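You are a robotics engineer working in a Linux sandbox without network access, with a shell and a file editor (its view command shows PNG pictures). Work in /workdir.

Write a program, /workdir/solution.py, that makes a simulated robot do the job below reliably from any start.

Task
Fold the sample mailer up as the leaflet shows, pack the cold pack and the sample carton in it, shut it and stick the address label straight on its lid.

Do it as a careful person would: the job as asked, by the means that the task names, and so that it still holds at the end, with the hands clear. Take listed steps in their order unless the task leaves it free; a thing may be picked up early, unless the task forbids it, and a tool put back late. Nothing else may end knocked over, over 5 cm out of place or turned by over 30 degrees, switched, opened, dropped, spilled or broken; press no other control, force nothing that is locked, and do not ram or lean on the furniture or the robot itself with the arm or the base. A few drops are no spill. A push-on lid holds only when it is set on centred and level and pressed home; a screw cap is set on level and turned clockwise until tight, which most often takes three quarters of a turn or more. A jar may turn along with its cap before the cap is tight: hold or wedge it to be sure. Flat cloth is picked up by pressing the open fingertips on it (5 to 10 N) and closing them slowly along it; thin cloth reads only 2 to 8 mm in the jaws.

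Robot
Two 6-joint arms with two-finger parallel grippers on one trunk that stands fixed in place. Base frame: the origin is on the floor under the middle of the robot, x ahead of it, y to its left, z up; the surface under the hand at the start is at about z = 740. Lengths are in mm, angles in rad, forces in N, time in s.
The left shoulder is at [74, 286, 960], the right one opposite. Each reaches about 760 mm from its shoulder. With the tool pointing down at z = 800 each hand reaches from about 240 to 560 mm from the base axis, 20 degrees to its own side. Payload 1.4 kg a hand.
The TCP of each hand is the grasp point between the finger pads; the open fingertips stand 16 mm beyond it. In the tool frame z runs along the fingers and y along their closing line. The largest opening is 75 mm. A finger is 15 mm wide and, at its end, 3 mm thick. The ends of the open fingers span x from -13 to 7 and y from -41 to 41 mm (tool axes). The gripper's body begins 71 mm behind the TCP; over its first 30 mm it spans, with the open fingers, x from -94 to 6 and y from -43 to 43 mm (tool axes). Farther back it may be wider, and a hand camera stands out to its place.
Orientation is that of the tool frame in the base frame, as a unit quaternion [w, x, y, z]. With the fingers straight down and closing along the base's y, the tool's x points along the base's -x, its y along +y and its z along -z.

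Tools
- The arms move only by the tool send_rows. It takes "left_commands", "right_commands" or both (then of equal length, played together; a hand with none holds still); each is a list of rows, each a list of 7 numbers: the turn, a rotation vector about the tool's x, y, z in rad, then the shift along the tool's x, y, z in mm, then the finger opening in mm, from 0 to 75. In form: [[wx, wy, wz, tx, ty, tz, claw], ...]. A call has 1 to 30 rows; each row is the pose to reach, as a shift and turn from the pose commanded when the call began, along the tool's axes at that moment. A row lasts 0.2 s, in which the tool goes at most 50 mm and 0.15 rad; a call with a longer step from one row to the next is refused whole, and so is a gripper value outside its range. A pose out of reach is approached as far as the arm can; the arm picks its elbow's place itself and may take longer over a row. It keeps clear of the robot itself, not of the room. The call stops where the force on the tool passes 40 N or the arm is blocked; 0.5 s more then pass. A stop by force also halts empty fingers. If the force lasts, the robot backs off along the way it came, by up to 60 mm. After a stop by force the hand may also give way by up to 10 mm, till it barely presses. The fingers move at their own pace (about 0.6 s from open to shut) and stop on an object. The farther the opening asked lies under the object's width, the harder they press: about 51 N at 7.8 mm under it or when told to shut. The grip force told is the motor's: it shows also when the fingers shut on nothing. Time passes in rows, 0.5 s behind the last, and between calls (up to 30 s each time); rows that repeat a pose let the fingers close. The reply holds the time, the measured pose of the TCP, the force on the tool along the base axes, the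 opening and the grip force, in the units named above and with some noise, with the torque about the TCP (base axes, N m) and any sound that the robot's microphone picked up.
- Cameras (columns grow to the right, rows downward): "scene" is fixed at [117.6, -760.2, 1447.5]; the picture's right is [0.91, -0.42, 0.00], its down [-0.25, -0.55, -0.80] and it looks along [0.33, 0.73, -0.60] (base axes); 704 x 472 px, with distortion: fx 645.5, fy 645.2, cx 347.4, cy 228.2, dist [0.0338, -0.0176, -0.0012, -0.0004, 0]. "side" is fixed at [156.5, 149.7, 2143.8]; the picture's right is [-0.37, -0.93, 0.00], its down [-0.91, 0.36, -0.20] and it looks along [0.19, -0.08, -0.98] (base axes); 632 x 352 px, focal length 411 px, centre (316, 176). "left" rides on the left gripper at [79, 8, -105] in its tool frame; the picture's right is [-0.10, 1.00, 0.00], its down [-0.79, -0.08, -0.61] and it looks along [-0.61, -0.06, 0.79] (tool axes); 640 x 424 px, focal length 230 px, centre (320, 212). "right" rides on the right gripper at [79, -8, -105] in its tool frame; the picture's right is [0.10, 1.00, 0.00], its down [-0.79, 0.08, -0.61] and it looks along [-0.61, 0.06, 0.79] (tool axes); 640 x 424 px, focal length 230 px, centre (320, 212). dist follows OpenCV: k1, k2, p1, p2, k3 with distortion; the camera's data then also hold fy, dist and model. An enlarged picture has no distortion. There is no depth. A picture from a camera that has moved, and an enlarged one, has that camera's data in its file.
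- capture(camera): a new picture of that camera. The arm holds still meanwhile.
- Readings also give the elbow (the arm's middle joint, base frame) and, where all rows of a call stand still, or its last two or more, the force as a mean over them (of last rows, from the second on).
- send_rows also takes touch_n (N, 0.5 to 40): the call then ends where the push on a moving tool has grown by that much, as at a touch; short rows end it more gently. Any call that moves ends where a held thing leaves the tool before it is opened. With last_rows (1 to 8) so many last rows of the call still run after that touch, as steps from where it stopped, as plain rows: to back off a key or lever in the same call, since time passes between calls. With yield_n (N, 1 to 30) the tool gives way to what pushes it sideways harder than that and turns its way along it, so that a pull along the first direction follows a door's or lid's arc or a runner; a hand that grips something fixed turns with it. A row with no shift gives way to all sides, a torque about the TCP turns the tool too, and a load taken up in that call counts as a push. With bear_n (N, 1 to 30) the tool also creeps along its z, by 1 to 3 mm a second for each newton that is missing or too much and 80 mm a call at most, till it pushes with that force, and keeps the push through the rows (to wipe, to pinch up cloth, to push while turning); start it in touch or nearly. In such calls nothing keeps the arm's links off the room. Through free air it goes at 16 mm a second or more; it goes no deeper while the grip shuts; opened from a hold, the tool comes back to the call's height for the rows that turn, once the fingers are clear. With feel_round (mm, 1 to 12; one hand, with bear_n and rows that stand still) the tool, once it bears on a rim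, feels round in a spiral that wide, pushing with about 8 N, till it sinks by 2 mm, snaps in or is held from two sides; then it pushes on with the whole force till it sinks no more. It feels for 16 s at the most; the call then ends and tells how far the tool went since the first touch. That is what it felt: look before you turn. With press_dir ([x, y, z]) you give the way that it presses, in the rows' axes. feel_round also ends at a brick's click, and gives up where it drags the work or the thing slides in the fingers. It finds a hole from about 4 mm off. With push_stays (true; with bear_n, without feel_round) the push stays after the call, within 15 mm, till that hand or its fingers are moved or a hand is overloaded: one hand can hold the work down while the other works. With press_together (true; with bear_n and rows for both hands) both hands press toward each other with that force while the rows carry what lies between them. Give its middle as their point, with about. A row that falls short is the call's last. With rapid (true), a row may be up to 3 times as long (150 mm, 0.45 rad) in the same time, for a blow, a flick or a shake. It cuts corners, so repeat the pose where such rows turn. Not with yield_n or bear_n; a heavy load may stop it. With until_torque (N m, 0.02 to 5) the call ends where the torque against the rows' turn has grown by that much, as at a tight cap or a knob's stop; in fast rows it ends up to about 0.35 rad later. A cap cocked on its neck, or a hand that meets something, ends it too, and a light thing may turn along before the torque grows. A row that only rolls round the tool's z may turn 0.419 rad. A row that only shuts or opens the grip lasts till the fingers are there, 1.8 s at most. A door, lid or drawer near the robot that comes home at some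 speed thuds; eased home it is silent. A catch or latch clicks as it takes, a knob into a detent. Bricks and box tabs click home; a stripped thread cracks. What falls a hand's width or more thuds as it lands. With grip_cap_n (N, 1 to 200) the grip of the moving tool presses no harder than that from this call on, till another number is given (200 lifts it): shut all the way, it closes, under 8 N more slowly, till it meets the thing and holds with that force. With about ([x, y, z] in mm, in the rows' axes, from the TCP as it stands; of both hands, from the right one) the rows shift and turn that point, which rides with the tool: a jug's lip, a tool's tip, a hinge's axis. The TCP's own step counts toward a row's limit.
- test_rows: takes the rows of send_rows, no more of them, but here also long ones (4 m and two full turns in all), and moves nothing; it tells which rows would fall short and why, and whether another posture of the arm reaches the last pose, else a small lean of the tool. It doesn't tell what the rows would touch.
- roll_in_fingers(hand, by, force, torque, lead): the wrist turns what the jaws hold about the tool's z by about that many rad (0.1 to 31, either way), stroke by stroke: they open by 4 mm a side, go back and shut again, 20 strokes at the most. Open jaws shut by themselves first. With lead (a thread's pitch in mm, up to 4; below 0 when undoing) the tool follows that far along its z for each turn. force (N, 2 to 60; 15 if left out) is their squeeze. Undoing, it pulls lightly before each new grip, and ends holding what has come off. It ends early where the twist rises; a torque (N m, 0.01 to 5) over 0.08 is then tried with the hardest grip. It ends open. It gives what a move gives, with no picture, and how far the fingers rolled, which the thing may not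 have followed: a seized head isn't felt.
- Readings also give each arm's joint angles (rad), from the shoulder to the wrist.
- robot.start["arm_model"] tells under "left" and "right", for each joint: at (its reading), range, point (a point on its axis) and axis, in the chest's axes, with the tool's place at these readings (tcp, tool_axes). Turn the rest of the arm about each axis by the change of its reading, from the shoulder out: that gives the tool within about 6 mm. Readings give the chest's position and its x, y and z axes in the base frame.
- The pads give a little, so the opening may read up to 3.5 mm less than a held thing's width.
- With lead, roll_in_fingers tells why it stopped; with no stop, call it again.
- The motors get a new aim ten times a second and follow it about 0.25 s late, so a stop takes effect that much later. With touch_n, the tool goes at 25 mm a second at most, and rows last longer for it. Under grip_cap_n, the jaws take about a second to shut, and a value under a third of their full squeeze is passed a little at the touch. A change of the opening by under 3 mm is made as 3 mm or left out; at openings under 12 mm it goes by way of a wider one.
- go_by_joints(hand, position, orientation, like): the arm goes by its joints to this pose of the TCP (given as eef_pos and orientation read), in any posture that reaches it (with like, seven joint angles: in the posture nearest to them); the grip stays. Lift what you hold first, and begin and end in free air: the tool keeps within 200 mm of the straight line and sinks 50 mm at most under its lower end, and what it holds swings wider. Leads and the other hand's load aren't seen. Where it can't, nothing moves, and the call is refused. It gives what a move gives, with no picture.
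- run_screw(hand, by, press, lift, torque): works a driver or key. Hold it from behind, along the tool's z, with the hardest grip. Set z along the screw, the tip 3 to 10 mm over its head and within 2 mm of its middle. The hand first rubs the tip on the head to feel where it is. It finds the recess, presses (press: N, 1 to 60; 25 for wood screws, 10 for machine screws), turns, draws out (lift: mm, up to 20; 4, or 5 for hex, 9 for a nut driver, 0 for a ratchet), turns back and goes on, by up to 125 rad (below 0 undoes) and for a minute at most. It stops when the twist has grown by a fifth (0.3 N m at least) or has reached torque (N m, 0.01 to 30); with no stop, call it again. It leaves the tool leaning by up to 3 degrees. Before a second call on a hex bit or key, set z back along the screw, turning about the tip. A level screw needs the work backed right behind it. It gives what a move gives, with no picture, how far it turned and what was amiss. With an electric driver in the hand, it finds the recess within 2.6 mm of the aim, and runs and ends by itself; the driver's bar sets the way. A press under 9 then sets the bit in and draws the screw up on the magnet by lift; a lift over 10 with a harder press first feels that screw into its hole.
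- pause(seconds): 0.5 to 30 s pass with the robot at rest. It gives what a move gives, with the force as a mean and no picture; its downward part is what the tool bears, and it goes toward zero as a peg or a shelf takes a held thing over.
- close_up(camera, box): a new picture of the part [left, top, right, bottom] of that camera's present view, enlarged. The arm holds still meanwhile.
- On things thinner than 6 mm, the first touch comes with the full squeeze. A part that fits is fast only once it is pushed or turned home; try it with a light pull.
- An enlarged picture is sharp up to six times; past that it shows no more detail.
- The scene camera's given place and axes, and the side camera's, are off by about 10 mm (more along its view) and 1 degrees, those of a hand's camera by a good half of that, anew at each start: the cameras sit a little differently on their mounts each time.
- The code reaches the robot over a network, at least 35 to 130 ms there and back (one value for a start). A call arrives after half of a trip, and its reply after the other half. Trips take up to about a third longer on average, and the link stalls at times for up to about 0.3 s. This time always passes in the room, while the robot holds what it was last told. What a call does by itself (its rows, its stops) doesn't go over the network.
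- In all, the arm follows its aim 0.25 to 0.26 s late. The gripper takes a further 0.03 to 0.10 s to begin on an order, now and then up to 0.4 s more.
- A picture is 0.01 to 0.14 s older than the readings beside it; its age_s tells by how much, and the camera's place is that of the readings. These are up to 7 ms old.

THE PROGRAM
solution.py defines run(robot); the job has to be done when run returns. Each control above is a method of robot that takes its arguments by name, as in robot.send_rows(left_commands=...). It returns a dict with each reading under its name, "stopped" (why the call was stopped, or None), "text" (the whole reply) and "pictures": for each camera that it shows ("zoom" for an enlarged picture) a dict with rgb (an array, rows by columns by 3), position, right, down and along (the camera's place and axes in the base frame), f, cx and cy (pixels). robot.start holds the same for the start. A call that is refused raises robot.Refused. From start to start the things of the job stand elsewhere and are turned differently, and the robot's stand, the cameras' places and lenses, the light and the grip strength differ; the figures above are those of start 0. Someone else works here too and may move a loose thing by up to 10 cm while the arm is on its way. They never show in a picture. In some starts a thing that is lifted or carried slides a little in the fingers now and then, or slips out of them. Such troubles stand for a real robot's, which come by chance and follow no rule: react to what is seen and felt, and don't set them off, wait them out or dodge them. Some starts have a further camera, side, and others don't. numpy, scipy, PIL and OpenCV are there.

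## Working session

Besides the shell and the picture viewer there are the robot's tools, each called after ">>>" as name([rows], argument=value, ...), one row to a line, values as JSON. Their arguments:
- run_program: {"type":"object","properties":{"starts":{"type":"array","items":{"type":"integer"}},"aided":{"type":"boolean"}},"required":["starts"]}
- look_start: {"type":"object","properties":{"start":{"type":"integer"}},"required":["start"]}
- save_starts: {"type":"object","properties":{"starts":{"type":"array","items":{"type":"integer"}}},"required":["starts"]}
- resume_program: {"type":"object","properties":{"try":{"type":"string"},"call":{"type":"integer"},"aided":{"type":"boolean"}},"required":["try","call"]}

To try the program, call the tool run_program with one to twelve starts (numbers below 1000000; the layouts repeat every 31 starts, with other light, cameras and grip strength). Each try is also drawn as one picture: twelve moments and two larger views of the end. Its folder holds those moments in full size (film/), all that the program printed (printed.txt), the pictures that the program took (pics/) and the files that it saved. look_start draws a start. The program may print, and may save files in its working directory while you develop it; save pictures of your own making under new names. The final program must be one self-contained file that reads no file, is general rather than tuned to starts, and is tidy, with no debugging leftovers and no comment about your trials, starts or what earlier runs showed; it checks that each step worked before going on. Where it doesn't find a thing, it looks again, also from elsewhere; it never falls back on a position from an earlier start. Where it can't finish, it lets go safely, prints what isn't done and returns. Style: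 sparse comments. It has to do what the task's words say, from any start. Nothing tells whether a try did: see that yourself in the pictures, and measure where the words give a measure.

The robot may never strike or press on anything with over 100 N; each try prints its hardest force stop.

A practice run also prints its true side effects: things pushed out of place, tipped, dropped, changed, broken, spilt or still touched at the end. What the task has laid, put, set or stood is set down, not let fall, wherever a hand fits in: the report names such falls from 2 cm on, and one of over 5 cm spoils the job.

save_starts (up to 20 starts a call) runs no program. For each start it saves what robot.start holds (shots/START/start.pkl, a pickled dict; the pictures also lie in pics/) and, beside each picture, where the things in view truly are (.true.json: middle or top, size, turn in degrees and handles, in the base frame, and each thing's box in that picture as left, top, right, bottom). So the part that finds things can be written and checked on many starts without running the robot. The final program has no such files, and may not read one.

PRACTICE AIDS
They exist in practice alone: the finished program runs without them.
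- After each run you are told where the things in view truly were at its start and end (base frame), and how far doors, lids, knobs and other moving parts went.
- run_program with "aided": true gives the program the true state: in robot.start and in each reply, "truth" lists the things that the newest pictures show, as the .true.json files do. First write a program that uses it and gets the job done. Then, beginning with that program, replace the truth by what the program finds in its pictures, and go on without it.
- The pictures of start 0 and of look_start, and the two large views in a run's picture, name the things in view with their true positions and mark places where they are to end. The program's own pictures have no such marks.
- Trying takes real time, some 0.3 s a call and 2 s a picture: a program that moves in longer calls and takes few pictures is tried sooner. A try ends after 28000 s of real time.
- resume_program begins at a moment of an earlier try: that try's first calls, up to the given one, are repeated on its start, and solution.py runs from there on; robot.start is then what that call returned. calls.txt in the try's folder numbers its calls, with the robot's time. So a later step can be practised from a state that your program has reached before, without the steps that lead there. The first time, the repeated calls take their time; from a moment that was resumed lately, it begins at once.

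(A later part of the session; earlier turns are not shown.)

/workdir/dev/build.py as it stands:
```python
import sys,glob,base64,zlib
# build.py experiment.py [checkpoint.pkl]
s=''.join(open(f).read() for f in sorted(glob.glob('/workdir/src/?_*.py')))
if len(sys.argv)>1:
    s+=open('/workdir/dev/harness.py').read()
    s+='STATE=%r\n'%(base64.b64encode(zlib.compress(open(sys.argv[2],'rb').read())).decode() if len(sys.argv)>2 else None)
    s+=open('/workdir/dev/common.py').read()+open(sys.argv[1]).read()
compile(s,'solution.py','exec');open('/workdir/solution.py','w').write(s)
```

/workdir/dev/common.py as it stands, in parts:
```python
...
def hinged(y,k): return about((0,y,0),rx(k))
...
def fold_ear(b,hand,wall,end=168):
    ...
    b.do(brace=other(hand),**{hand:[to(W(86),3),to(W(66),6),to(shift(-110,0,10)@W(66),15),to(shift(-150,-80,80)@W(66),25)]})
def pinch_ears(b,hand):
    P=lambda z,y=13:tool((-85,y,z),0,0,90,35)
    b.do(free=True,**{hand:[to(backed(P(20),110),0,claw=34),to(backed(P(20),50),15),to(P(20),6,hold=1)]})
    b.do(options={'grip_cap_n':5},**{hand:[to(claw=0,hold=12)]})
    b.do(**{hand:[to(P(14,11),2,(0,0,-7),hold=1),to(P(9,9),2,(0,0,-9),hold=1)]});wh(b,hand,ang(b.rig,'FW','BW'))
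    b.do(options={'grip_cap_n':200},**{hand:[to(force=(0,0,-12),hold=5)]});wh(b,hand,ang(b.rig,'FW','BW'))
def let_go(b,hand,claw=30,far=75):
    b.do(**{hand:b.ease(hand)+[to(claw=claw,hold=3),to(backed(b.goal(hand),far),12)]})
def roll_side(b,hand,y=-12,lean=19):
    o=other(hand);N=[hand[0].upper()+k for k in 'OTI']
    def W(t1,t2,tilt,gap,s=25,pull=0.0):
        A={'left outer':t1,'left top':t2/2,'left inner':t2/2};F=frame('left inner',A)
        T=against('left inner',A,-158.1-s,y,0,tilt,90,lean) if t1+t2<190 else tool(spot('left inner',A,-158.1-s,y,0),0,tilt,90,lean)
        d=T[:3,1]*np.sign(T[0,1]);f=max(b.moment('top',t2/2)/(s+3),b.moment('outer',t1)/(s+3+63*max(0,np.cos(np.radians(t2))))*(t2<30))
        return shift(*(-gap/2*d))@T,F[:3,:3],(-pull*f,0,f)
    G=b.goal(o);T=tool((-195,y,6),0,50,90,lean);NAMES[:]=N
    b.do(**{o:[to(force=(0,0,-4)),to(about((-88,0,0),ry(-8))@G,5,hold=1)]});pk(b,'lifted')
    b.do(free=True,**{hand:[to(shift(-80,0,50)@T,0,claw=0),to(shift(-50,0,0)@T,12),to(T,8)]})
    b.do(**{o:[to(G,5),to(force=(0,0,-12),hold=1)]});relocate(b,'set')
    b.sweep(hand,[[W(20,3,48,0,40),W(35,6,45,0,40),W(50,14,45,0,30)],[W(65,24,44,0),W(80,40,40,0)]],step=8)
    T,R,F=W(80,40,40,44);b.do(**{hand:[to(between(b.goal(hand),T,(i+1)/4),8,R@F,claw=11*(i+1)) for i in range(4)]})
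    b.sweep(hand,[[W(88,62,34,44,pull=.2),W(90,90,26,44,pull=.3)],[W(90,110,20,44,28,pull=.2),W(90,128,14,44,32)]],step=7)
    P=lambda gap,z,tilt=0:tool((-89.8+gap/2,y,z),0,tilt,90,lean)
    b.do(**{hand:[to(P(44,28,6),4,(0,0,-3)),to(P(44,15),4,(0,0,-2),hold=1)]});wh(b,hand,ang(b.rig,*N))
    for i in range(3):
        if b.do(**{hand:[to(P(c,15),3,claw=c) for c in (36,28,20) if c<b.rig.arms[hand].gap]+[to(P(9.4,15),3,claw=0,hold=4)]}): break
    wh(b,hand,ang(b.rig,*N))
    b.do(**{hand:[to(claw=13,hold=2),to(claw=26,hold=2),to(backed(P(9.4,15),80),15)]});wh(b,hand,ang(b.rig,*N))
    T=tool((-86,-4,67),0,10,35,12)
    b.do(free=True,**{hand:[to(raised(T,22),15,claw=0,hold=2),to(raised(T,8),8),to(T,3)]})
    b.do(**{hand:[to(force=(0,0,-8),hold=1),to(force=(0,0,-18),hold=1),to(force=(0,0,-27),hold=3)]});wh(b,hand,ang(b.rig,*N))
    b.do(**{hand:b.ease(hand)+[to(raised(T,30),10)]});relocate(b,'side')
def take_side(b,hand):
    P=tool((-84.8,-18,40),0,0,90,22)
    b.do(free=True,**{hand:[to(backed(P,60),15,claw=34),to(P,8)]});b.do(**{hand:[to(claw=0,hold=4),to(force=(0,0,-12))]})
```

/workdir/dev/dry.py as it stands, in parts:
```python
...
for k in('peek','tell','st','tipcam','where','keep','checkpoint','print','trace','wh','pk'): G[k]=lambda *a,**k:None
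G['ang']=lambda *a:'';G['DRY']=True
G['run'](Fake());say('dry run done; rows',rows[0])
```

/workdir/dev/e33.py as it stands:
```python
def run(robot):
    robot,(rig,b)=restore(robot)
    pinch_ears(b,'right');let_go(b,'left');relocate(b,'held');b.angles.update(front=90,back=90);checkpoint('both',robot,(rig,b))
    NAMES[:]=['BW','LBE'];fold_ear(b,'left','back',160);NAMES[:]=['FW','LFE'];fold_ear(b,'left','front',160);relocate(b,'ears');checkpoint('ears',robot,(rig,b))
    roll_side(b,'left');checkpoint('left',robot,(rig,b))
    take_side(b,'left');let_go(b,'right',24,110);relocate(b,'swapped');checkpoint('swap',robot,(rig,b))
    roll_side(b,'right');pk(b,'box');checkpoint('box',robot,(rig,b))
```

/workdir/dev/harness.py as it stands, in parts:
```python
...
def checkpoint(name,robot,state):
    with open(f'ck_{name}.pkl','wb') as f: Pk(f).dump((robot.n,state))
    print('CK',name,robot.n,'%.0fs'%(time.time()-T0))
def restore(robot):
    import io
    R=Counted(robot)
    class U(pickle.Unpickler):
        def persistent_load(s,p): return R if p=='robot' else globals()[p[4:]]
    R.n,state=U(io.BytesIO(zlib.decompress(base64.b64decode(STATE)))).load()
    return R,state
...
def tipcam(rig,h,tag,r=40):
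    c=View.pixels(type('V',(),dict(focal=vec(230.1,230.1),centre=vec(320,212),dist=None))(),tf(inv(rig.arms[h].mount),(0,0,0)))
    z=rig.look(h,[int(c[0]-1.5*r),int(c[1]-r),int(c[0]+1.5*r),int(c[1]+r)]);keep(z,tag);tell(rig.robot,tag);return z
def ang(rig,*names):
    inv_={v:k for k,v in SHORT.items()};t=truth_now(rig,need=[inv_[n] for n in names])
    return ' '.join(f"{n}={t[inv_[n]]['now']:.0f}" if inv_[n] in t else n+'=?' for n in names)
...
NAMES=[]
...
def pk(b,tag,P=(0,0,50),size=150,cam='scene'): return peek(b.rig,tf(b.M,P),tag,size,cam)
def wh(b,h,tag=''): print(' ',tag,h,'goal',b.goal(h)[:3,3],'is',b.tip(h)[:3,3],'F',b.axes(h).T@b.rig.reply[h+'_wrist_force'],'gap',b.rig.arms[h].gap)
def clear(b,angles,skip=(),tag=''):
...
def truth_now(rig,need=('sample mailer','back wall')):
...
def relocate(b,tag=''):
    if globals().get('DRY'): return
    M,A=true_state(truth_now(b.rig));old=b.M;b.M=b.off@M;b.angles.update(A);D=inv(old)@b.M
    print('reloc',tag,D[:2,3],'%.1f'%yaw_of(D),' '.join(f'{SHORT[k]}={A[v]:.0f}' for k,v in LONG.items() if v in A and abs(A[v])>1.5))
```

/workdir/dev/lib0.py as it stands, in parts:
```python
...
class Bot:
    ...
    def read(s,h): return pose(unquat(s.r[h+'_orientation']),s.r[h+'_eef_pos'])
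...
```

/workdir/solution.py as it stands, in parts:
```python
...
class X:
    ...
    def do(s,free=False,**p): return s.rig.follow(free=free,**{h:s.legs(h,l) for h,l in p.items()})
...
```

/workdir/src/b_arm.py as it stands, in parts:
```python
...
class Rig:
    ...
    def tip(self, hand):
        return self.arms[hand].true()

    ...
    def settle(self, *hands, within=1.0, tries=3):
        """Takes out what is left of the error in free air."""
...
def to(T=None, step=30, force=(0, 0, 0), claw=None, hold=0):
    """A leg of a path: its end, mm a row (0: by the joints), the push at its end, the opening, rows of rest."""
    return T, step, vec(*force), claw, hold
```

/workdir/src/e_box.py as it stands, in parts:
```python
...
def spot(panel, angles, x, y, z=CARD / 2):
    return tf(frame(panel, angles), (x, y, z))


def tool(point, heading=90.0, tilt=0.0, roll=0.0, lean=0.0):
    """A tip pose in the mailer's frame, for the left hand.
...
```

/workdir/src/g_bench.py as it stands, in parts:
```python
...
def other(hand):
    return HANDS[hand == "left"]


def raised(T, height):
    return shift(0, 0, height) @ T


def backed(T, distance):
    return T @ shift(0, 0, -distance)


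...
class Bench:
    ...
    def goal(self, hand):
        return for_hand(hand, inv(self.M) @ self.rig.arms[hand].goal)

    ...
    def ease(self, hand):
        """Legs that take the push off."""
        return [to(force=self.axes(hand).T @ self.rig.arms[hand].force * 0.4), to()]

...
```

```bash
cd /workdir && head -22 runs/050_start16/printed.txt | cut -c1-170; echo; for r in 041 040; do echo == $r; grep -E "LO=|LT=" runs/${r}_start16/printed.txt | cut -c1-170 | tail -14; done
```

```text
  FW=90 BW=92 right goal [-85.   9.   9.] is [-85.5   5.    3.9] F [-0.4 -0.  11.8] gap 3.1
  FW=90 BW=92 right goal [-85.   9.   9.] is [-85.4   4.5   3.2] F [-0.2  0.4 16.7] gap 2.3
reloc held [-0.  -0.3] -0.2 FW=90 BW=92 RFE=89 RBE=89
CK both 182 46s
  at [-123.   38.   14.] lag [ 1.  0. -3.] F [0.2 0.  0.9] BW=92 LBE=43
  at [-82.  17.  13.] lag [6. 7. 7.] F [ 0.5 -0.   1.7] BW=92 LBE=88
  at [-56.  28.   8.] lag [-12.  -9. -10.] F [1.4 0.4 3.9] BW=92 LBE=150
  at [-48.  38.   8.] lag [-12.  -7. -12.] F [ 0.5 -0.3  3.5] BW=92 LBE=172
backear ([389.0, 94.0, 741.0], -90.0, 0) FW=90 BW=92 RFE=89 LBE=172 RBE=90 LO=0 LT=1 RO=0 RT=1 RI=-0 LW=-2
  at [-123.  -39.   18.] lag [-3. -1.  4.] F [0.2 0.  0.9] FW=90 LFE=34
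  at [-83. -17.  18.] lag [-5.  1. -5.] F [ 0.2 -0.1  2.5] FW=90 LFE=108
  at [-58. -26.  18.] lag [-2.  2. -8.] F [-0.1 -0.2  2.5] FW=90 LFE=158
  at [-49. -36.  18.] lag [-2. -1. -4.] F [0. 0. 2.] FW=90 LFE=171
frontear ([389.0, 94.0, 741.0], -90.0, 0) FW=90 BW=92 LFE=171 RFE=89 LBE=95 RBE=90 LO=0 LT=1 RO=0 RT=1 RI=-0
reloc ears [1.1 2.1] -1.4 FW=90 BW=92 LFE=91 RFE=89 RBE=90
CK ears 205 121s
lifted ([389.0, 94.0, 756.0], -89.0, 8) FW=90 LFE=91 RFE=89 LBE=90 RBE=89 LO=0 LT=1 LI=1 RO=6 RT=1 RI=0
reloc set [-0.9  1. ] 0.9 FW=90 BW=92 LO=12 LT=7 LI=6 RFE=89 RBE=90
  at [-150.  -12.   80.] lag [ 0. -1.  1.] F [0. 0. 1.] LO=49 LT=7 LI=6
  at [-89. -12.  94.] lag [-1.  0.  0.] F [ 0.  -0.1  1.8] LO=86 LT=8 LI=8
  at [-78. -12.  64.] lag [-8.  0.  3.] F [-0.9  0.   3.1] LO=90 LT=31 LI=42
  at [-77. -12.  44.] lag [-0.  0.  1.] F [-1.7  0.5  4.9] LO=90 LT=40 LI=86

== 041
frontear ([388.0, 23.0, 741.0], -90.0, 0) FW=89 BW=14 LFE=172 RFE=0 LBE=18 LO=1 LT=0 LI=-0 RO=0 RT=0 RI=0
lifted ([389.0, 20.0, 756.0], -90.0, 7) FW=89 LFE=90 RFE=0 LBE=18 RBE=1 LO=1 LT=0 LI=-0 RO=2 RT=4 RI=0
reloc set [-0.2  2.3] -0.5 FW=90 LFE=90 LBE=18 LO=11 LT=6 LI=5
  at [-150.  -12.   80.] lag [-1.  0.  2.] F [0. 0. 1.] LO=46 LT=11 LI=10
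  at [-89. -12.  94.] lag [ 1.  3. -3.] F [-0.3 -0.   1.9] LO=89 LT=7 LI=6
  at [-78. -12.  64.] lag [-4.  3. -3.] F [-0.9  0.   3.1] LO=90 LT=72 LI=11
  at [-77. -12.  44.] lag [-2.  2.  1.] F [-0.4  0.2  3.1] LO=90 LT=100 LI=19
  LO=90 LT=100 LI=50 left goal [-81.1 -12.   34.8] is [-77.3 -12.6  35.9] F [-0.8 -1.4  4. ] gap 25.0
  LO=90 LT=99 LI=60 left goal [-84.8 -12.   26. ] is [-79.2 -12.8  32.8] F [-2.4 -1.8  7.8] gap 19.9
  LO=90 LT=99 LI=60 left goal [-84.8 -12.   26. ] is [-79.6 -13.2  32.8] F [-2.3 -1.7  8.5] gap 19.9
  LO=90 LT=99 LI=60 left goal [-84.8 -12.   26. ] is [-79.5 -12.3  33.2] F [-1.5 -1.2 10. ] gap 19.9
  LO=90 LT=99 LI=60 left goal [-84.8 -12.   26. ] is [-78.8 -12.7  33.2] F [-0.9 -1.3  9.4] gap 19.9
  LO=90 LT=99 LI=60 left goal [-84.8 -12.   26. ] is [-79.6 -13.2  32.5] F [-2.3 -2.7 17. ] gap 19.9
done ([391.0, 20.0, 741.0], -90.0, 0) FW=90 LFE=89 RFE=0 LBE=53 RBE=1 LO=52 LT=61 LI=35 RO=1 RT=1 RI=0
== 040
flat ([389.0, 12.0, 741.0], -92.0, 0) BW=150 RFE=0 LBE=-32 RBE=-32 LO=0 LT=1 RO=-0 RT=1 RI=0 LW=1 RW=-1
backear ([391.0, 25.0, 743.0], -90.0, 1) FW=89 BW=68 LFE=-0 RFE=0 LBE=172 LO=1 LT=1 RO=0 RT=1 LID=0 LW=1
frontear ([388.0, 24.0, 743.0], -90.0, 1) FW=90 BW=68 LFE=172 RFE=0 LBE=90 LO=1 LT=1 LI=1 RO=0 RT=1 RI=-0
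reloc tipped [1.6 1.2] -0.7 FW=90 LFE=90 LBE=89 LO=16 RBE=-14
  at [-150.  -12.   80.] lag [ 0. -1. -0.] F [0. 0. 1.] BW=? LO=49 LT=8 LI=6
  at [-89. -12.  94.] lag [ 1. -0. -2.] F [-0.1 -0.2  1.6] BW=? LO=90 LT=5 LI=4
  at [-78. -12.  64.] lag [-6.  3. -2.] F [-0.9  0.   3.1] BW=79 LO=90 LT=66 LI=13
  at [-77. -12.  44.] lag [ 0. -0.  0.] F [-0.8  0.3  3.6] BW=79 LO=90 LT=64 LI=63
  BW=80 LO=90 LT=56 LI=112 left goal [-84.8 -12.   26. ] is [-81.9 -11.5  32.6] F [-1.8 -1.4  9.1] gap 15.2
  BW=81 LO=90 LT=59 LI=116 left goal [-84.8 -12.   26. ] is [-83.3 -13.   27.3] F [-0.8  0.6  9.5] gap 12.5
  BW=82 LO=90 LT=59 LI=120 left goal [-84.8 -12.   26. ] is [-85.2 -14.   21.4] F [-1.   0.8 13.6] gap 8.6
done ([391.0, 21.0, 741.0], -91.0, 0) FW=91 LFE=90 RFE=0 LBE=89 RBE=-14 LO=52 LT=33 LI=69 RO=0 RT=1 LW=-1
reloc end [-0.5 -0.3] 0.4 FW=91 LFE=90 LBE=89 LO=52 LT=33 LI=69 RBE=-14
```

```bash
cd /workdir && python3 - <<'EOF'
s=open('dev/common.py').read()
a=s.index('def pinch_ears');e=s.index('def let_go')
s=s[:a]+'''def pinch_ears(b,hand):
    P=lambda z,y=11:tool((-85,y,z),0,0,90,35);o=other(hand)
    b.do(**{o:[to(hinged(-59,3)@b.goal(o),3,(0,0,-10))]})
    b.do(free=True,**{hand:[to(backed(P(18),110),0,claw=34),to(backed(P(18),50),15),to(P(14),6)]})
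    b.do(**{hand:[to(P(5),3),to(force=(0,0,-4),hold=1)]});floor=b.tip(hand)[2,3]
    k=float(ang(b.rig,'BW')[3:]);rise=max(0,87.5-k)
    b.do(**{hand:[to(P(floor),3),to(P(floor+rise,11+.25*rise),3,hold=1)]});b.rig.settle(hand,within=.7);wh(b,hand,'floor %.1f BW %.0f'%(floor,k))
    b.do(options={'grip_cap_n':5},**{hand:[to(claw=0,hold=12)]});wh(b,hand,ang(b.rig,'FW','BW'))
    b.do(**{hand:[to(P(floor),2,(0,0,-7),hold=1),to(force=(0,0,-11),hold=1)]});wh(b,hand,ang(b.rig,'FW','BW'))
    b.do(options={'grip_cap_n':200},**{hand:[to(force=(0,0,-11),hold=5)]});wh(b,hand,ang(b.rig,'FW','BW'))
'''+s[e:]
s=s.replace("T=tool((-86,-4,67),0,10,35,12)","T=tool((-86,-4,67),0,10,0,15)").replace("wh(b,hand,ang(b.rig,*N))\n    b.do(**{hand:b.ease(hand)+[to(raised(T,30)","wh(b,hand,ang(b.rig,*N));clear(b,{'front':90,'back':90})\n    b.do(**{hand:b.ease(hand)+[to(raised(T,30)")
open('dev/common.py','w').write(s)
s=open('dev/e33.py').read()
s=s.replace("roll_side(b,'left');checkpoint('left',robot,(rig,b))","roll_side(b,'left');checkpoint('left',robot,(rig,b))\n    if b.angles.get('left outer',90)<80: return")
open('dev/e33.py','w').write(s)
s=open('dev/dry.py').read().replace("G['ang']=lambda *a:''","G['ang']=lambda *a:'XX=80'");open('dev/dry.py','w').write(s)
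EOF
python3 dev/build.py dev/e33.py runs/047_start16/ck_ears.pkl && python3 dev/dry.py
```

```text
clear  ['l: left wing=5 left front ear=12', 'r: front=18 right front ear=19']
clear  ['l: left wing=9 lid=9', 'r: front=18 right front ear=19']
clear  ['l: lid=35 tuck=35', 'r: front=18 right front ear=19']
dry run done; rows 327
```

>>> resume_program(try="047_start16", call=174, aided=true)

```text
start 16: the program ran to its end; ended at 397 s after 74 calls; force stops 0; side effects: parcel is still touched; parcel right front ear is still touched; parcel right back ear is still touched; parcel right side is still touched; picture: runs/051_start16/film.png
truly, at the start (base frame, mm): sample mailer middle [441.0, 112.0, 741.0], turned -89.0 degrees; cold pack middle [543.0, 429.0, 749.0], turned 109.0 degrees; sample mailer inside top [445.0, 112.0, 743.0], turned -89.0 degrees; sample carton middle [361.0, 412.0, 749.0], turned 177.0 degrees; address label middle [485.0, -301.0, 816.0], turned -54.0 degrees; sample mailer right front ear middle [355.0, -1.0, 741.0], turned to -0.0 degrees (shut 90.0, open 0.0); sample mailer left front ear middle [349.0, 221.0, 741.0], turned to -0.0 degrees (shut 90.0, open 0.0); sample mailer left inner wall middle [437.0, 301.0, 741.0], turned to 0.0 degrees (shut 90.0, open 0.0); sample mailer left wall top middle [437.0, 267.0, 741.0], turned to 0.0 degrees (shut 90.0, open 0.0); sample mailer left outer wall middle [438.0, 232.0, 741.0], turned to -0.0 degrees (shut 90.0, open 0.0); sample mailer front wall middle [351.0, 110.0, 741.0], turned to 0.0 degrees (shut 90.0, open 0.0); sample mailer right wall top middle [445.0, -43.0, 741.0], turned to 0.0 degrees (shut 90.0, open 0.0); sample mailer right outer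 wall middle [444.0, -8.0, 741.0], turned to -0.0 degrees (shut 90.0, open 0.0); sample mailer right inner wall middle [446.0, -77.0, 741.0], turned to 0.0 degrees (shut 90.0, open 0.0); sample mailer left back ear middle [528.0, 225.0, 741.0], turned to 0.0 degrees (shut 90.0, open 0.0); sample mailer right back ear middle [533.0, 3.0, 741.0], turned to 0.0 degrees (shut 90.0, open 0.0)
truly, at the end (base frame, mm): sample mailer middle [393.0, 97.0, 741.0], turned -90.0 degrees; cold pack middle [543.0, 429.0, 749.0], turned 109.0 degrees; sample mailer inside top [397.0, 97.0, 743.0], turned -90.0 degrees; sample carton middle [361.0, 412.0, 749.0], turned 177.0 degrees; address label middle [485.0, -301.0, 816.0], turned -54.0 degrees; sample mailer right back ear middle [426.0, 12.0, 772.0], turned to 88.6 degrees (shut 90.0, open 0.0); sample mailer right front ear middle [360.0, 11.0, 772.0], turned to 88.4 degrees (shut 90.0, open 0.0); sample mailer right outer wall middle [393.0, -23.0, 741.0], turned to -0.0 degrees (shut 90.0, open 0.0); sample mailer right wall top middle [393.0, -58.0, 742.0], turned to 0.7 degrees (shut 90.0, open 0.0); sample mailer left lid wing middle [454.0, 198.0, 863.0], turned to -1.0 degrees (shut 90.0, open 0.0); sample mailer left front ear middle [359.0, 182.0, 772.0], turned to 89.5 degrees (shut 90.0, open 0.0); sample mailer left back ear middle [425.0, 187.0, 772.0], turned to 80.1 degrees (shut 90.0, open 0.0); sample mailer right inner wall middle [394.0, -92.0, 742.0], turned to 0.4 degrees (shut 90.0, open 0.0); sample mailer back wall middle [452.0, 97.0, 773.0], turned to 89.7 degrees (shut 90.0, open 0.0); sample mailer front wall middle [334.0, 97.0, 773.0], turned to 90.2 degrees (shut 90.0, open 0.0); sample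 mailer left outer wall middle [392.0, 217.0, 745.0], turned to 6.3 degrees (shut 90.0, open 0.0)
truly, parts that move: sample mailer right front ear turns from 90 (shut) to 0 (open) degrees: -0 at the start, -0 to 90.3 on the way, 88.4 at the end; sample mailer left front ear turns from 90 (shut) to 0 (open) degrees: -0 at the start, -0 to 169.7 on the way, 89.5 at the end; sample mailer left inner wall turns from 90 (shut) to 0 (open) degrees: 0 at the start, -0.8 to 13.5 on the way, -0.8 at the end; sample mailer left wall top turns from 90 (shut) to 0 (open) degrees: 0 at the start, 0 to 47.1 on the way, 35.5 at the end; sample mailer left outer wall turns from 90 (shut) to 0 (open) degrees: -0 at the start, -0 to 25.2 on the way, 6.3 at the end; sample mailer front wall turns from 90 (shut) to 0 (open) degrees: 0 at the start, 0 to 90.2 on the way, 90.2 at the end; sample mailer right wall top turns from 90 (shut) to 0 (open) degrees: 0 at the start, 0 to 0.7 on the way, 0.7 at the end; sample mailer right outer wall turns from 90 (shut) to 0 (open) degrees: -0 at the start, -0 to 7.5 on the way, -0 at the end
  floor 4.9 BW 77 right goal [-85.   13.6  15.4] is [-83.9  14.3  16.1] F [ 0.2 -0.2 -0.9] gap 33.9
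  FW=88 BW=77 right goal [-85.   13.6  15.4] is [-84.5  14.3  17.1] F [-0.7  1.1 -0.7] gap 2.7
  FW=87 BW=90 right goal [-85.   11.    4.9] is [-85.4   8.4   3. ] F [ 0.3 -2.1 17. ] gap 3.1
  FW=87 BW=90 right goal [-85.   11.    4.9] is [-85.4   8.4   3. ] F [-0.3 -0.3 15.5] gap 2.0
reloc held [ 0.1 -0.1] 0.0 FW=87 BW=90 RFE=90 RBE=90
CK both 190 67s
  at [-123.   38.   14.] lag [ 1.  1. -3.] F [0.2 0.  0.9] BW=90 LBE=43
  at [-82.  17.  13.] lag [ 4. -1. -1.] F [0.4 0.2 1.7] BW=90 LBE=100
  at [-56.  28.   8.] lag [-8. -3. -3.] F [ 1.  -0.1  2.3] BW=90 LBE=142
  at [-48.  38.   8.] lag [-9. -1. -4.] F [ 0.3 -0.5  2.8] BW=90 LBE=162
backear ([387.0, 95.0, 742.0], -88.0, 0) FW=87 BW=90 LFE=0 RFE=90 LBE=162 RBE=90 LO=0 LT=1 RO=0 RT=1 RI=-0
  at [-123.  -39.   18.] lag [-2. -1.  1.] F [0.2 0.  0.9] FW=87 LFE=39
  at [-83. -17.  18.] lag [-4.  1. -5.] F [ 0.2 -0.3  2.1] FW=87 LFE=107
  at [-58. -26.  18.] lag [-1.  1. -5.] F [ 0.1 -0.4  2. ] FW=87 LFE=149
  at [-49. -36.  18.] lag [-1. -0. -6.] F [ 0.1 -0.3  1.8] FW=87 LFE=170
frontear ([387.0, 95.0, 741.0], -88.0, 0) FW=87 BW=90 LFE=170 RFE=90 LBE=83 RBE=90 LO=0 LT=1 RO=0 RT=1 RI=-0
reloc ears [0.2 0.3] -0.2 FW=87 BW=90 LFE=90 RFE=90 RBE=90
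CK ears 213 136s
lifted ([390.0, 95.0, 753.0], -90.0, 7) BW=89 LFE=90 RFE=89 LBE=80 RBE=89 LO=0 LT=1 LI=1 RO=7 RT=1 RI=-0
reloc set [-2.7  5.6] -1.4 FW=87 BW=90 LFE=90 LO=12 LT=7 LI=6 RFE=88 RBE=88
  at [-150.  -12.   80.] lag [-1. -0.  6.] F [0. 0. 1.] LO=25 LT=47 LI=14
  at [-89. -12.  94.] lag [ 2.  3. -4.] F [0.  0.  2.5] LO=6 LT=? LI=?
  at [-78. -12.  64.] lag [ 2. 10. -6.] F [-0.9  0.   3.1] LO=6 LT=36 LI=?
  at [-77. -12.  44.] lag [-4.  2. -9.] F [0.5 0.5 2.3] LO=6 LT=36 LI=-1
  LO=6 LT=36 LI=? left goal [-67.8 -12.   15. ] is [-69.7 -18.5   9.8] F [-0.6 -1.2  0.4] gap 44.1
  LO=6 LT=36 LI=-1 left goal [-85.1 -12.   15. ] is [-83.3 -10.5  15.1] F [ 1.5  2.3 -0.5] gap 2.0
  LO=6 LT=? LI=? left goal [-85.1 -38.   90.6] is [-84.4 -35.6  92.3] F [-1.   0.4 -0.5] gap 26.1
  LO=6 LT=36 LI=-1 left goal [-86.  -4.  67.] is [-89.6 -18.8  47.4] F [ 0.2  2.6 18.6] gap 0.0
reloc side [0.5 0.1] 0.1 FW=90 BW=90 LFE=90 LBE=80 LO=6 RFE=88 RBE=89
CK left 248 224s
```

```bash
cd /workdir && cat > dev/e33.py <<'EOF'
def run(robot):
    robot,(rig,b)=restore(robot);b.angles.update(front=87,back=90)
    NAMES[:]=['LBE'];fold_ear(b,'left','back',172);NAMES[:]=['LFE'];fold_ear(b,'left','front',164);relocate(b,'ears');checkpoint('ears',robot,(rig,b))
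    roll_side(b,'left');checkpoint('left',robot,(rig,b))
    if b.angles.get('left outer',90)<80: return
    take_side(b,'left');let_go(b,'right',24,110);relocate(b,'swapped');checkpoint('swap',robot,(rig,b))
    roll_side(b,'right');pk(b,'box');checkpoint('box',robot,(rig,b))
EOF
python3 dev/build.py dev/e33.py runs/051_start16/ck_both.pkl && python3 dev/dry.py
```

```text
clear  ['l: left wing=1 front=10', 'r: front=21 lid=21']
clear  ['l: front=11 left wing=12', 'r: front=21 lid=21']
clear  ['l: lid=35 left wing=35', 'r: front=18 right front ear=19']
dry run done; rows 246
```

>>> resume_program(try="051_start16", call=190, aided=true)

```text
start 16: the program ran to its end; ended at 449 s after 82 calls; force stops 0; side effects: parcel left side is still touched; parcel left inner is still touched; picture: runs/052_start16/film.png
truly, at the start (base frame, mm): sample mailer middle [441.0, 112.0, 741.0], turned -89.0 degrees; cold pack middle [543.0, 429.0, 749.0], turned 109.0 degrees; sample mailer inside top [445.0, 112.0, 743.0], turned -89.0 degrees; sample carton middle [361.0, 412.0, 749.0], turned 177.0 degrees; address label middle [485.0, -301.0, 816.0], turned -54.0 degrees; sample mailer right front ear middle [355.0, -1.0, 741.0], turned to -0.0 degrees (shut 90.0, open 0.0); sample mailer left front ear middle [349.0, 221.0, 741.0], turned to -0.0 degrees (shut 90.0, open 0.0); sample mailer left inner wall middle [437.0, 301.0, 741.0], turned to 0.0 degrees (shut 90.0, open 0.0); sample mailer left wall top middle [437.0, 267.0, 741.0], turned to 0.0 degrees (shut 90.0, open 0.0); sample mailer left outer wall middle [438.0, 232.0, 741.0], turned to -0.0 degrees (shut 90.0, open 0.0); sample mailer front wall middle [351.0, 110.0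, 741.0], turned to 0.0 degrees (shut 90.0, open 0.0); sample mailer right wall top middle [445.0, -43.0, 741.0], turned to 0.0 degrees (shut 90.0, open 0.0); sample mailer right outer wall middle [444.0, -8.0, 741.0], turned to -0.0 degrees (shut 90.0, open 0.0); sample mailer right inner wall middle [446.0, -77.0, 741.0], turned to 0.0 degrees (shut 90.0, open 0.0); sample mailer left back ear middle [528.0, 225.0, 741.0], turned to 0.0 degrees (shut 90.0, open 0.0); sample mailer right back ear middle [533.0, 3.0, 741.0], turned to 0.0 degrees (shut 90.0, open 0.0)
truly, at the end (base frame, mm): sample mailer middle [393.0, 102.0, 741.0], turned -90.0 degrees; cold pack middle [543.0, 429.0, 749.0], turned 109.0 degrees; sample mailer inside top [397.0, 102.0, 743.0], turned -90.0 degrees; sample carton middle [361.0, 412.0, 749.0], turned 177.0 degrees; address label middle [485.0, -301.0, 816.0], turned -54.0 degrees; sample mailer left front ear middle [356.0, 186.0, 774.0], turned to 90.0 degrees (shut 90.0, open 0.0); sample mailer left wall top middle [392.0, 186.0, 806.0], turned to 68.6 degrees (shut 90.0, open 0.0); sample mailer left inner wall middle [392.0, 183.0, 776.0], turned to 111.4 degrees (shut 90.0, open 0.0); sample mailer left outer wall middle [392.0, 190.0, 773.0], turned to 90.4 degrees (shut 90.0, open 0.0); sample mailer right inner wall middle [394.0, 3.0, 808.0], turned to 60.5 degrees (shut 90.0, open 0.0); sample mailer left back ear middle [425.0, 187.0, 772.0], turned to 90.0 degrees (shut 90.0, open 0.0); sample mailer right wall top middle [394.0, -27.0, 793.0], turned to 47.6 degrees (shut 90.0, open 0.0); sample mailer right lid wing middle [456.0, 2.0, 863.0], turned to -1.4 degrees (shut 90.0, open 0.0); sample mailer right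 front ear middle [357.0, 16.0, 774.0], turned to 88.8 degrees (shut 90.0, open 0.0); sample mailer right outer wall middle [394.0, -7.0, 766.0], turned to 50.2 degrees (shut 90.0, open 0.0); sample mailer right back ear middle [427.0, 15.0, 772.0], turned to 86.3 degrees (shut 90.0, open 0.0)
truly, parts that move: sample mailer right front ear turns from 90 (shut) to 0 (open) degrees: -0 at the start, -0 to 91.5 on the way, 88.8 at the end; sample mailer left front ear turns from 90 (shut) to 0 (open) degrees: -0 at the start, -0 to 172 on the way, 90 at the end; sample mailer left inner wall turns from 90 (shut) to 0 (open) degrees: 0 at the start, 0 to 112.3 on the way, 111.4 at the end; sample mailer left wall top turns from 90 (shut) to 0 (open) degrees: 0 at the start, 0 to 99.6 on the way, 68.6 at the end; sample mailer left outer wall turns from 90 (shut) to 0 (open) degrees: -0 at the start, -0 to 90.4 on the way, 90.4 at the end; sample mailer front wall turns from 90 (shut) to 0 (open) degrees: 0 at the start, 0 to 90.2 on the way, 83.2 at the end; sample mailer right wall top turns from 90 (shut) to 0 (open) degrees: 0 at the start, 0 to 85.9 on the way, 47.6 at the end; sample mailer right outer wall turns from 90 (shut) to 0 (open) degrees: -0 at the start, -0.6 to 90.4 on the way, 50.2 at the end
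-27.  20.] lag [-3.  0. -7.] F [ 0.  -0.4  2.1] LFE=157
  at [-47. -40.  19.] lag [ 0.  0. -3.] F [-0.1 -0.4  1.8] LFE=172
frontear ([388.0, 94.0, 741.0], -89.0, 0) FW=87 BW=90 LFE=172 RFE=90 LBE=90 RBE=90 LO=0 LT=1 RO=0 RT=1 RI=-0
reloc ears [0.7 1.2] -0.8 FW=87 BW=90 LFE=91 RFE=90 RBE=90
CK ears 213 111s
lifted ([391.0, 95.0, 754.0], -90.0, 8) FW=87 BW=89 LFE=91 RFE=89 RBE=89 LO=0 LT=1 LI=1 RO=7 RT=1 RI=-0
reloc set [-4.1  5.1] -1.4 FW=86 BW=89 LFE=91 LO=13 LT=7 LI=6 RFE=87 RBE=88
  at [-150.  -12.   80.] lag [ 1. -1. -0.] F [0. 0. 1.] LO=50 LT=8 LI=6
  at [-89. -12.  94.] lag [-1.  1. -1.] F [ 0.3 -0.1  1.8] LO=89 LT=5 LI=4
  at [-78. -12.  64.] lag [-5.  3. -2.] F [-0.9  0.   3.1] LO=90 LT=67 LI=11
  at [-77. -12.  44.] lag [0. 2. 1.] F [-0.8  0.3  3.5] LO=90 LT=100 LI=20
  LO=90 LT=99 LI=46 left goal [-67.8 -12.   15. ] is [-67.  -14.6  14.9] F [-0.9 -1.4  3. ] gap 44.1
  LO=90 LT=70 LI=111 left goal [-85.1 -12.   15. ] is [-84.2 -14.9  14.9] F [1.7 1.7 0.4] gap 8.6
  LO=90 LT=69 LI=109 left goal [-85.1 -38.   90.6] is [-83.9 -36.3  92.3] F [-0.7  0.1 -1.9] gap 26.5
  LO=90 LT=70 LI=109 left goal [-86.  -4.  67.] is [-87.5 -12.3  58.4] F [ 0.3  0.6 26.5] gap 0.0
reloc side [0.7 0.2] -0.0 LFE=90 LBE=90 LO=90 LT=69 LI=109 RFE=88 RBE=88
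CK left 240 202s
reloc swapped [-0.  -0.2] -0.1 FW=83 BW=90 LFE=90 LBE=90 LO=90 LT=68 LI=112 RFE=88 RBE=86
CK swap 244 227s
lifted ([393.0, 101.0, 753.0], -90.0, 7) FW=83 LFE=90 RFE=88 LBE=90 RBE=85 LO=90 LT=68 LI=112 RO=-0 RT=1 LW=-1
reloc set [-3.4 -0.5] 0.7 FW=83 BW=90 LFE=90 LBE=90 LO=90 LT=68 LI=112 RO=10 RT=5 RI=5
  at [-150.  -12.   80.] lag [ 1. -1. -1.] F [0. 0. 1.] RO=50 RT=8 RI=6
  at [-89. -12.  94.] lag [-1.  4. -2.] F [ 0.  -0.1  1.6] RO=90 RT=5 RI=4
  at [-78. -12.  64.] lag [-6.  1. -2.] F [-0.9  0.   3.1] RO=90 RT=71 RI=12
  at [-77. -12.  44.] lag [ 0. -0. -1.] F [-0.8  0.1  3.6] RO=90 RT=79 RI=50
  RO=88 RT=86 RI=61 right goal [-67.8 -12.   15. ] is [-69.5 -12.8  11.9] F [-1.7 -0.9  0.4] gap 44.1
  RO=90 RT=67 RI=113 right goal [-85.1 -12.   15. ] is [-85.6 -11.9  12.8] F [3.5 2.4 0.1] gap 8.6
  RO=51 RT=48 RI=60 right goal [-85.1 -38.   90.6] is [-82.9 -36.6  93.1] F [-1.2 -0.4 -0.5] gap 26.1
  RO=51 RT=51 RI=67 right goal [-86.  -4.  67.] is [-84.1 -10.5  55.6] F [ 1.5 -0.4 26.1] gap 0.0
reloc side [-0.6  0.2] 0.3 LFE=90 LBE=90 LO=90 LT=69 LI=111 RFE=89 RBE=86 RO=50 RT=48 RI=60
box ([393.0, 102.0, 741.0], -90.0, 0) LFE=90 RFE=89 LBE=90 RBE=86 LO=90 LT=69 LI=111 RO=50 RT=48 RI=60 RW=-1
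CK box 272 316s
```

```bash
cd /workdir && cat >> dev/harness.py <<'EOF'
def side(b,hand,tag=''):
    if globals().get('DRY'): return
    N=[hand+k for k in(' outer wall',' wall top',' inner wall')];t=truth_now(b.rig,N);o,p,i=[t.get(k,{}).get('now',np.nan) for k in N]
    X=spot('left inner',{'left outer':o,'left top':p,'left inner':i},-222,30)
    print(' ',tag,'O %.1f T %.1f I %.1f tab x %.1f z %.1f'%(o,p,i,X[0],X[2]),'FW',t.get('front wall',{}).get('now'),'BW',t.get('back wall',{}).get('now'),'tip',b.tip(hand)[:3,3],'Fz %.0f grip %.0f gap %.1f'%(b.rig.reply[hand+'_wrist_force'][2],b.rig.reply[hand+'_gripper_force'],b.rig.arms[hand].gap))
EOF
cat > dev/e34.py <<'EOF'
def run(robot):
    robot,(rig,b)=restore(robot);hand='left';side(b,hand,'start')
    T=tool((-82,0,67),0,0,0,12)
    b.do(free=True,**{hand:[to(raised(T,18),15,claw=0),to(raised(T,8),8),to(T,3)]});tipcam(rig,'left','tip',60)
    for f in (6,12,20,28):
        b.do(**{hand:[to(force=(0,0,-f),hold=2)]});side(b,hand,'press%d'%f)
    b.do(**{hand:b.ease(hand)+[to(raised(T,30),10)]});side(b,hand,'off');relocate(b);checkpoint('left',robot,(rig,b))
EOF
python3 dev/build.py dev/e34.py runs/052_start16/ck_left.pkl && python3 dev/dry.py
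```

```text
dry run done; rows 30
```

>>> resume_program(try="052_start16", call=240, aided=true)

```text
start 16: the program ran to its end; ended at 407 s after 16 calls; force stops 0; side effects: parcel is still touched; parcel right front ear is still touched; parcel right back ear is still touched; parcel right side is still touched; picture: runs/053_start16/film.png
truly, at the start (base frame, mm): sample mailer middle [441.0, 112.0, 741.0], turned -89.0 degrees; cold pack middle [543.0, 429.0, 749.0], turned 109.0 degrees; sample mailer inside top [445.0, 112.0, 743.0], turned -89.0 degrees; sample carton middle [361.0, 412.0, 749.0], turned 177.0 degrees; address label middle [485.0, -301.0, 816.0], turned -54.0 degrees; sample mailer right front ear middle [355.0, -1.0, 741.0], turned to -0.0 degrees (shut 90.0, open 0.0); sample mailer left front ear middle [349.0, 221.0, 741.0], turned to -0.0 degrees (shut 90.0, open 0.0); sample mailer left inner wall middle [437.0, 301.0, 741.0], turned to 0.0 degrees (shut 90.0, open 0.0); sample mailer left wall top middle [437.0, 267.0, 741.0], turned to 0.0 degrees (shut 90.0, open 0.0); sample mailer left outer wall middle [438.0, 232.0, 741.0], turned to -0.0 degrees (shut 90.0, open 0.0); sample mailer front wall middle [351.0, 110.0, 741.0], turned to 0.0 degrees (shut 90.0, open 0.0); sample mailer right wall top middle [445.0, -43.0, 741.0], turned to 0.0 degrees (shut 90.0, open 0.0); sample mailer right outer wall middle [444.0, -8.0, 741.0], turned to -0.0 degrees (shut 90.0, open 0.0); sample mailer right inner wall middle [446.0, -77.0, 741.0], turned to 0.0 degrees (shut 90.0, open 0.0); sample mailer left back ear middle [528.0, 225.0, 741.0], turned to 0.0 degrees (shut 90.0, open 0.0); sample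 mailer right back ear middle [533.0, 3.0, 741.0], turned to 0.0 degrees (shut 90.0, open 0.0)
truly, at the end (base frame, mm): sample mailer middle [393.0, 98.0, 741.0], turned -90.0 degrees; cold pack middle [543.0, 429.0, 749.0], turned 109.0 degrees; sample mailer inside top [397.0, 98.0, 743.0], turned -90.0 degrees; sample carton middle [361.0, 412.0, 749.0], turned 177.0 degrees; address label middle [485.0, -301.0, 816.0], turned -54.0 degrees; sample mailer right back ear middle [426.0, 12.0, 772.0], turned to 87.9 degrees (shut 90.0, open 0.0); sample mailer right outer wall middle [393.0, -22.0, 741.0], turned to 0.0 degrees (shut 90.0, open 0.0); sample mailer right front ear middle [358.0, 12.0, 773.0], turned to 87.5 degrees (shut 90.0, open 0.0); sample mailer left wall top middle [394.0, 183.0, 806.0], turned to 69.5 degrees (shut 90.0, open 0.0); sample mailer right wall top middle [392.0, -57.0, 742.0], turned to 0.8 degrees (shut 90.0, open 0.0); sample mailer left inner wall middle [394.0, 179.0, 776.0], turned to 108.9 degrees (shut 90.0, open 0.0); sample mailer left front ear middle [359.0, 183.0, 773.0], turned to 89.6 degrees (shut 90.0, open 0.0); sample mailer left outer wall middle [394.0, 186.0, 773.0], turned to 89.8 degrees (shut 90.0, open 0.0); sample mailer left lid wing middle [456.0, 198.0, 863.0], turned to -0.7 degrees (shut 90.0, open 0.0); sample mailer left back ear middle [427.0, 183.0, 772.0], turned to 89.6 degrees (shut 90.0, open 0.0); sample mailer right inner wall middle [392.0, -91.0, 742.0], turned to 0.5 degrees (shut 90.0, open 0.0)
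truly, parts that move: sample mailer right front ear turns from 90 (shut) to 0 (open) degrees: -0 at the start, -0 to 90.3 on the way, 87.5 at the end; sample mailer left front ear turns from 90 (shut) to 0 (open) degrees: -0 at the start, -0 to 172 on the way, 89.6 at the end; sample mailer left inner wall turns from 90 (shut) to 0 (open) degrees: 0 at the start, 0 to 110.6 on the way, 108.9 at the end; sample mailer left wall top turns from 90 (shut) to 0 (open) degrees: 0 at the start, 0 to 99.6 on the way, 69.5 at the end; sample mailer left outer wall turns from 90 (shut) to 0 (open) degrees: -0 at the start, -0 to 90.4 on the way, 89.8 at the end; sample mailer front wall turns from 90 (shut) to 0 (open) degrees: 0 at the start, 0 to 87.4 on the way, 86.5 at the end; sample mailer right wall top turns from 90 (shut) to 0 (open) degrees: 0 at the start, 0 to 0.8 on the way, 0.8 at the end; sample mailer right outer wall turns from 90 (shut) to 0 (open) degrees: -0 at the start, -0 to 7.5 on the way, 0 at the end
  start O 89.8 T 69.4 I 109.0 tab x -80.2 z 3.1 FW None BW None tip [-84.3  -3.1  97.8] Fz -1 grip 38 gap 0.0
  [242] ['the right forearm leant on something, up to 6 N']
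tip ([393.0, 98.0, 741.0], -90.0, 0) LFE=90 RFE=88 LBE=90 RBE=88 LO=90 LT=69 LI=109 RO=0 RT=1 RI=0 LW=-1
  press6 O 89.8 T 69.5 I 108.9 tab x -80.1 z 3.0 FW None BW None tip [-82.2  -0.4  66.5] Fz 7 grip 38 gap 0.0
  press12 O 89.8 T 69.6 I 108.8 tab x -80.1 z 3.0 FW None BW None tip [-82.1  -0.8  65.7] Fz 14 grip 38 gap 0.0
  press20 O 89.8 T 69.6 I 108.8 tab x -80.1 z 3.0 FW None BW None tip [-82.1  -1.5  64.7] Fz 21 grip 38 gap 0.0
  press28 O 89.8 T 69.7 I 108.7 tab x -80.1 z 3.0 FW None BW None tip [-84.1  -5.6  59.8] Fz 27 grip 38 gap 0.0
  [252] ['the right forearm leant on something, up to 6 N']
  off O 89.8 T 69.5 I 108.9 tab x -80.1 z 3.0 FW None BW None tip [-94.7 -15.6  88.2] Fz -4 grip 38 gap 0.0
reloc  [-0.5 -0.1] 0.0 BW=90 LFE=90 LBE=90 LO=90 LT=70 LI=109 RFE=88 RBE=88
CK left 256 191s
```

```bash
cd /workdir && sed -n '/^def run/,$p' runs/044_start16/solution.py | cut -c1-230 | head -14; echo; sed -n '/^def run/,$p' runs/043_start16/solution.py | cut -c1-230 | head -12; sed -n 128,140p runs/044_start16/calls.txt; head -3 runs/044_start16/calls.txt
```

```text
def run(robot):
    robot,(rig,b)=restore(robot);NAMES[:]=['LO','LT','LI'];hand='left';y=-6;lean=16
    P=lambda gap,z,tilt=0:tool((-89.8+gap/2,y,z),0,tilt,90,lean)
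    def st(tag):
        t=truth_now(rig,['left wall top','left inner wall']);wh(b,hand,tag+' %s %s %s'%tuple(t[k]['now'] for k in('left outer wall','left wall top','left inner wall'))+' grip %s'%rig.reply['left_gripper_force']+str([k for k in rig
    b.do(**{hand:[to(P(44,28,6),4,(0,0,-3)),to(P(44,13),4,(0,0,-2),hold=1)]})
    b.do(**{hand:[to(P(c,13),3,claw=c) for c in (36,28,20)]+[to(P(9.4,13),3,claw=0,hold=4)]});st('shut')
    b.do(**{hand:[to(P(9.4,13),3,claw=0,hold=4)]});st('shut');print(rig.reply['text'][-300:])
    for c in (5,3,1.5):
        b.do(options={'grip_cap_n':c},**{hand:[to(force=(0,0,-3),claw=0,hold=8)]});st('cap%d'%c)
    b.do(options={'grip_cap_n':200},**{hand:[to(),to(claw=30,hold=2),to(backed(P(9.4,11),85),15)]});st('off')
    checkpoint('rolled',robot,(rig,b))
    T=tool((-84,-6,67),0,0,20,12)
    b.do(free=True,**{hand:[to(raised(T,25),0,claw=0),to(raised(T,8),8),to(T,3)]})

def run(robot):
    robot,(rig,b)=restore(robot);NAMES[:]=['LO','LT','LI'];hand='left';y=-6;lean=16
    P=lambda gap,z,tilt=0:tool((-89.8+gap/2,y,z),0,tilt,90,lean)
    def st(tag): wh(b,hand,tag+' '+ang(b.rig,*NAMES)+' grip %s'%rig.reply['left_gripper_force'])
    b.do(**{hand:[to(P(44,28,6),4,(0,0,-3)),to(P(44,11),4,(0,0,-2),hold=1)]});st('deep')
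    for c in (36,28,20):
        b.do(**{hand:[to(P(c,11),3,(0,0,0),claw=c,hold=2)]});st(str(c))
    b.do(**{hand:[to(P(9.4,11),3,(0,0,0),claw=0,hold=4)]});st('shut')
    for c in (15,7):
        b.do(options={'grip_cap_n':c},**{hand:[to(force=(0,0,-4),claw=0,hold=6)]});st('cap%d'%c)
    b.do(**{hand:[to(force=(0,0,-12),hold=4)]});st('down')
    b.do(options={'grip_cap_n':200},**{hand:[to(force=(0,0,-6)),to(),to(claw=30,hold=2),to(backed(P(9.4,11),90),15)]});pk(b,'done',(-80,0,50),110)
128 235.1 s capture
129 236.5 s send_rows
130 236.7 s capture
131 239.8 s send_rows
132 242.8 s send_rows
133 242.9 s capture
134 244.5 s send_rows
135 244.6 s capture
136 247.0 s send_rows
137 247.1 s capture
138 249.6 s send_rows
139 249.6 s capture
140 252.1 s send_rows
1 1.4 s go_by_joints
2 3.2 s go_by_joints
3 9.8 s send_rows
```

```bash
cd /workdir && cat > dev/e34.py <<'EOF'
def run(robot):
    robot,(rig,b)=restore(robot);hand='left';side(b,hand,'start')
    P=lambda gap,z,tilt=0:tool((-89.8+gap/2,-12,z),0,tilt,90,19)
    b.do(free=True,**{hand:[to(backed(P(9.4,22),70),15,claw=30),to(P(9.4,22),8,hold=1)]})
    b.do(**{hand:[to(claw=0,hold=5)]});side(b,hand,'shut')
    b.do(options={'grip_cap_n':5},**{hand:[to(claw=0,hold=8)]});side(b,hand,'eased')
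    for z,f in ((18,8),(14,14),(10,18)):
        b.do(**{hand:[to(P(9.4,z),2,(0,0,-f),hold=2)]});side(b,hand,'down%d'%f)
    b.do(options={'grip_cap_n':200},**{hand:[to(force=(0,0,-4)),to(claw=26,hold=2),to(backed(P(9.4,15),80),15)]});side(b,hand,'off')
    checkpoint('left',robot,(rig,b))
EOF
python3 dev/build.py dev/e34.py runs/052_start16/ck_left.pkl && python3 dev/dry.py
```

```text
dry run done; rows 63
```

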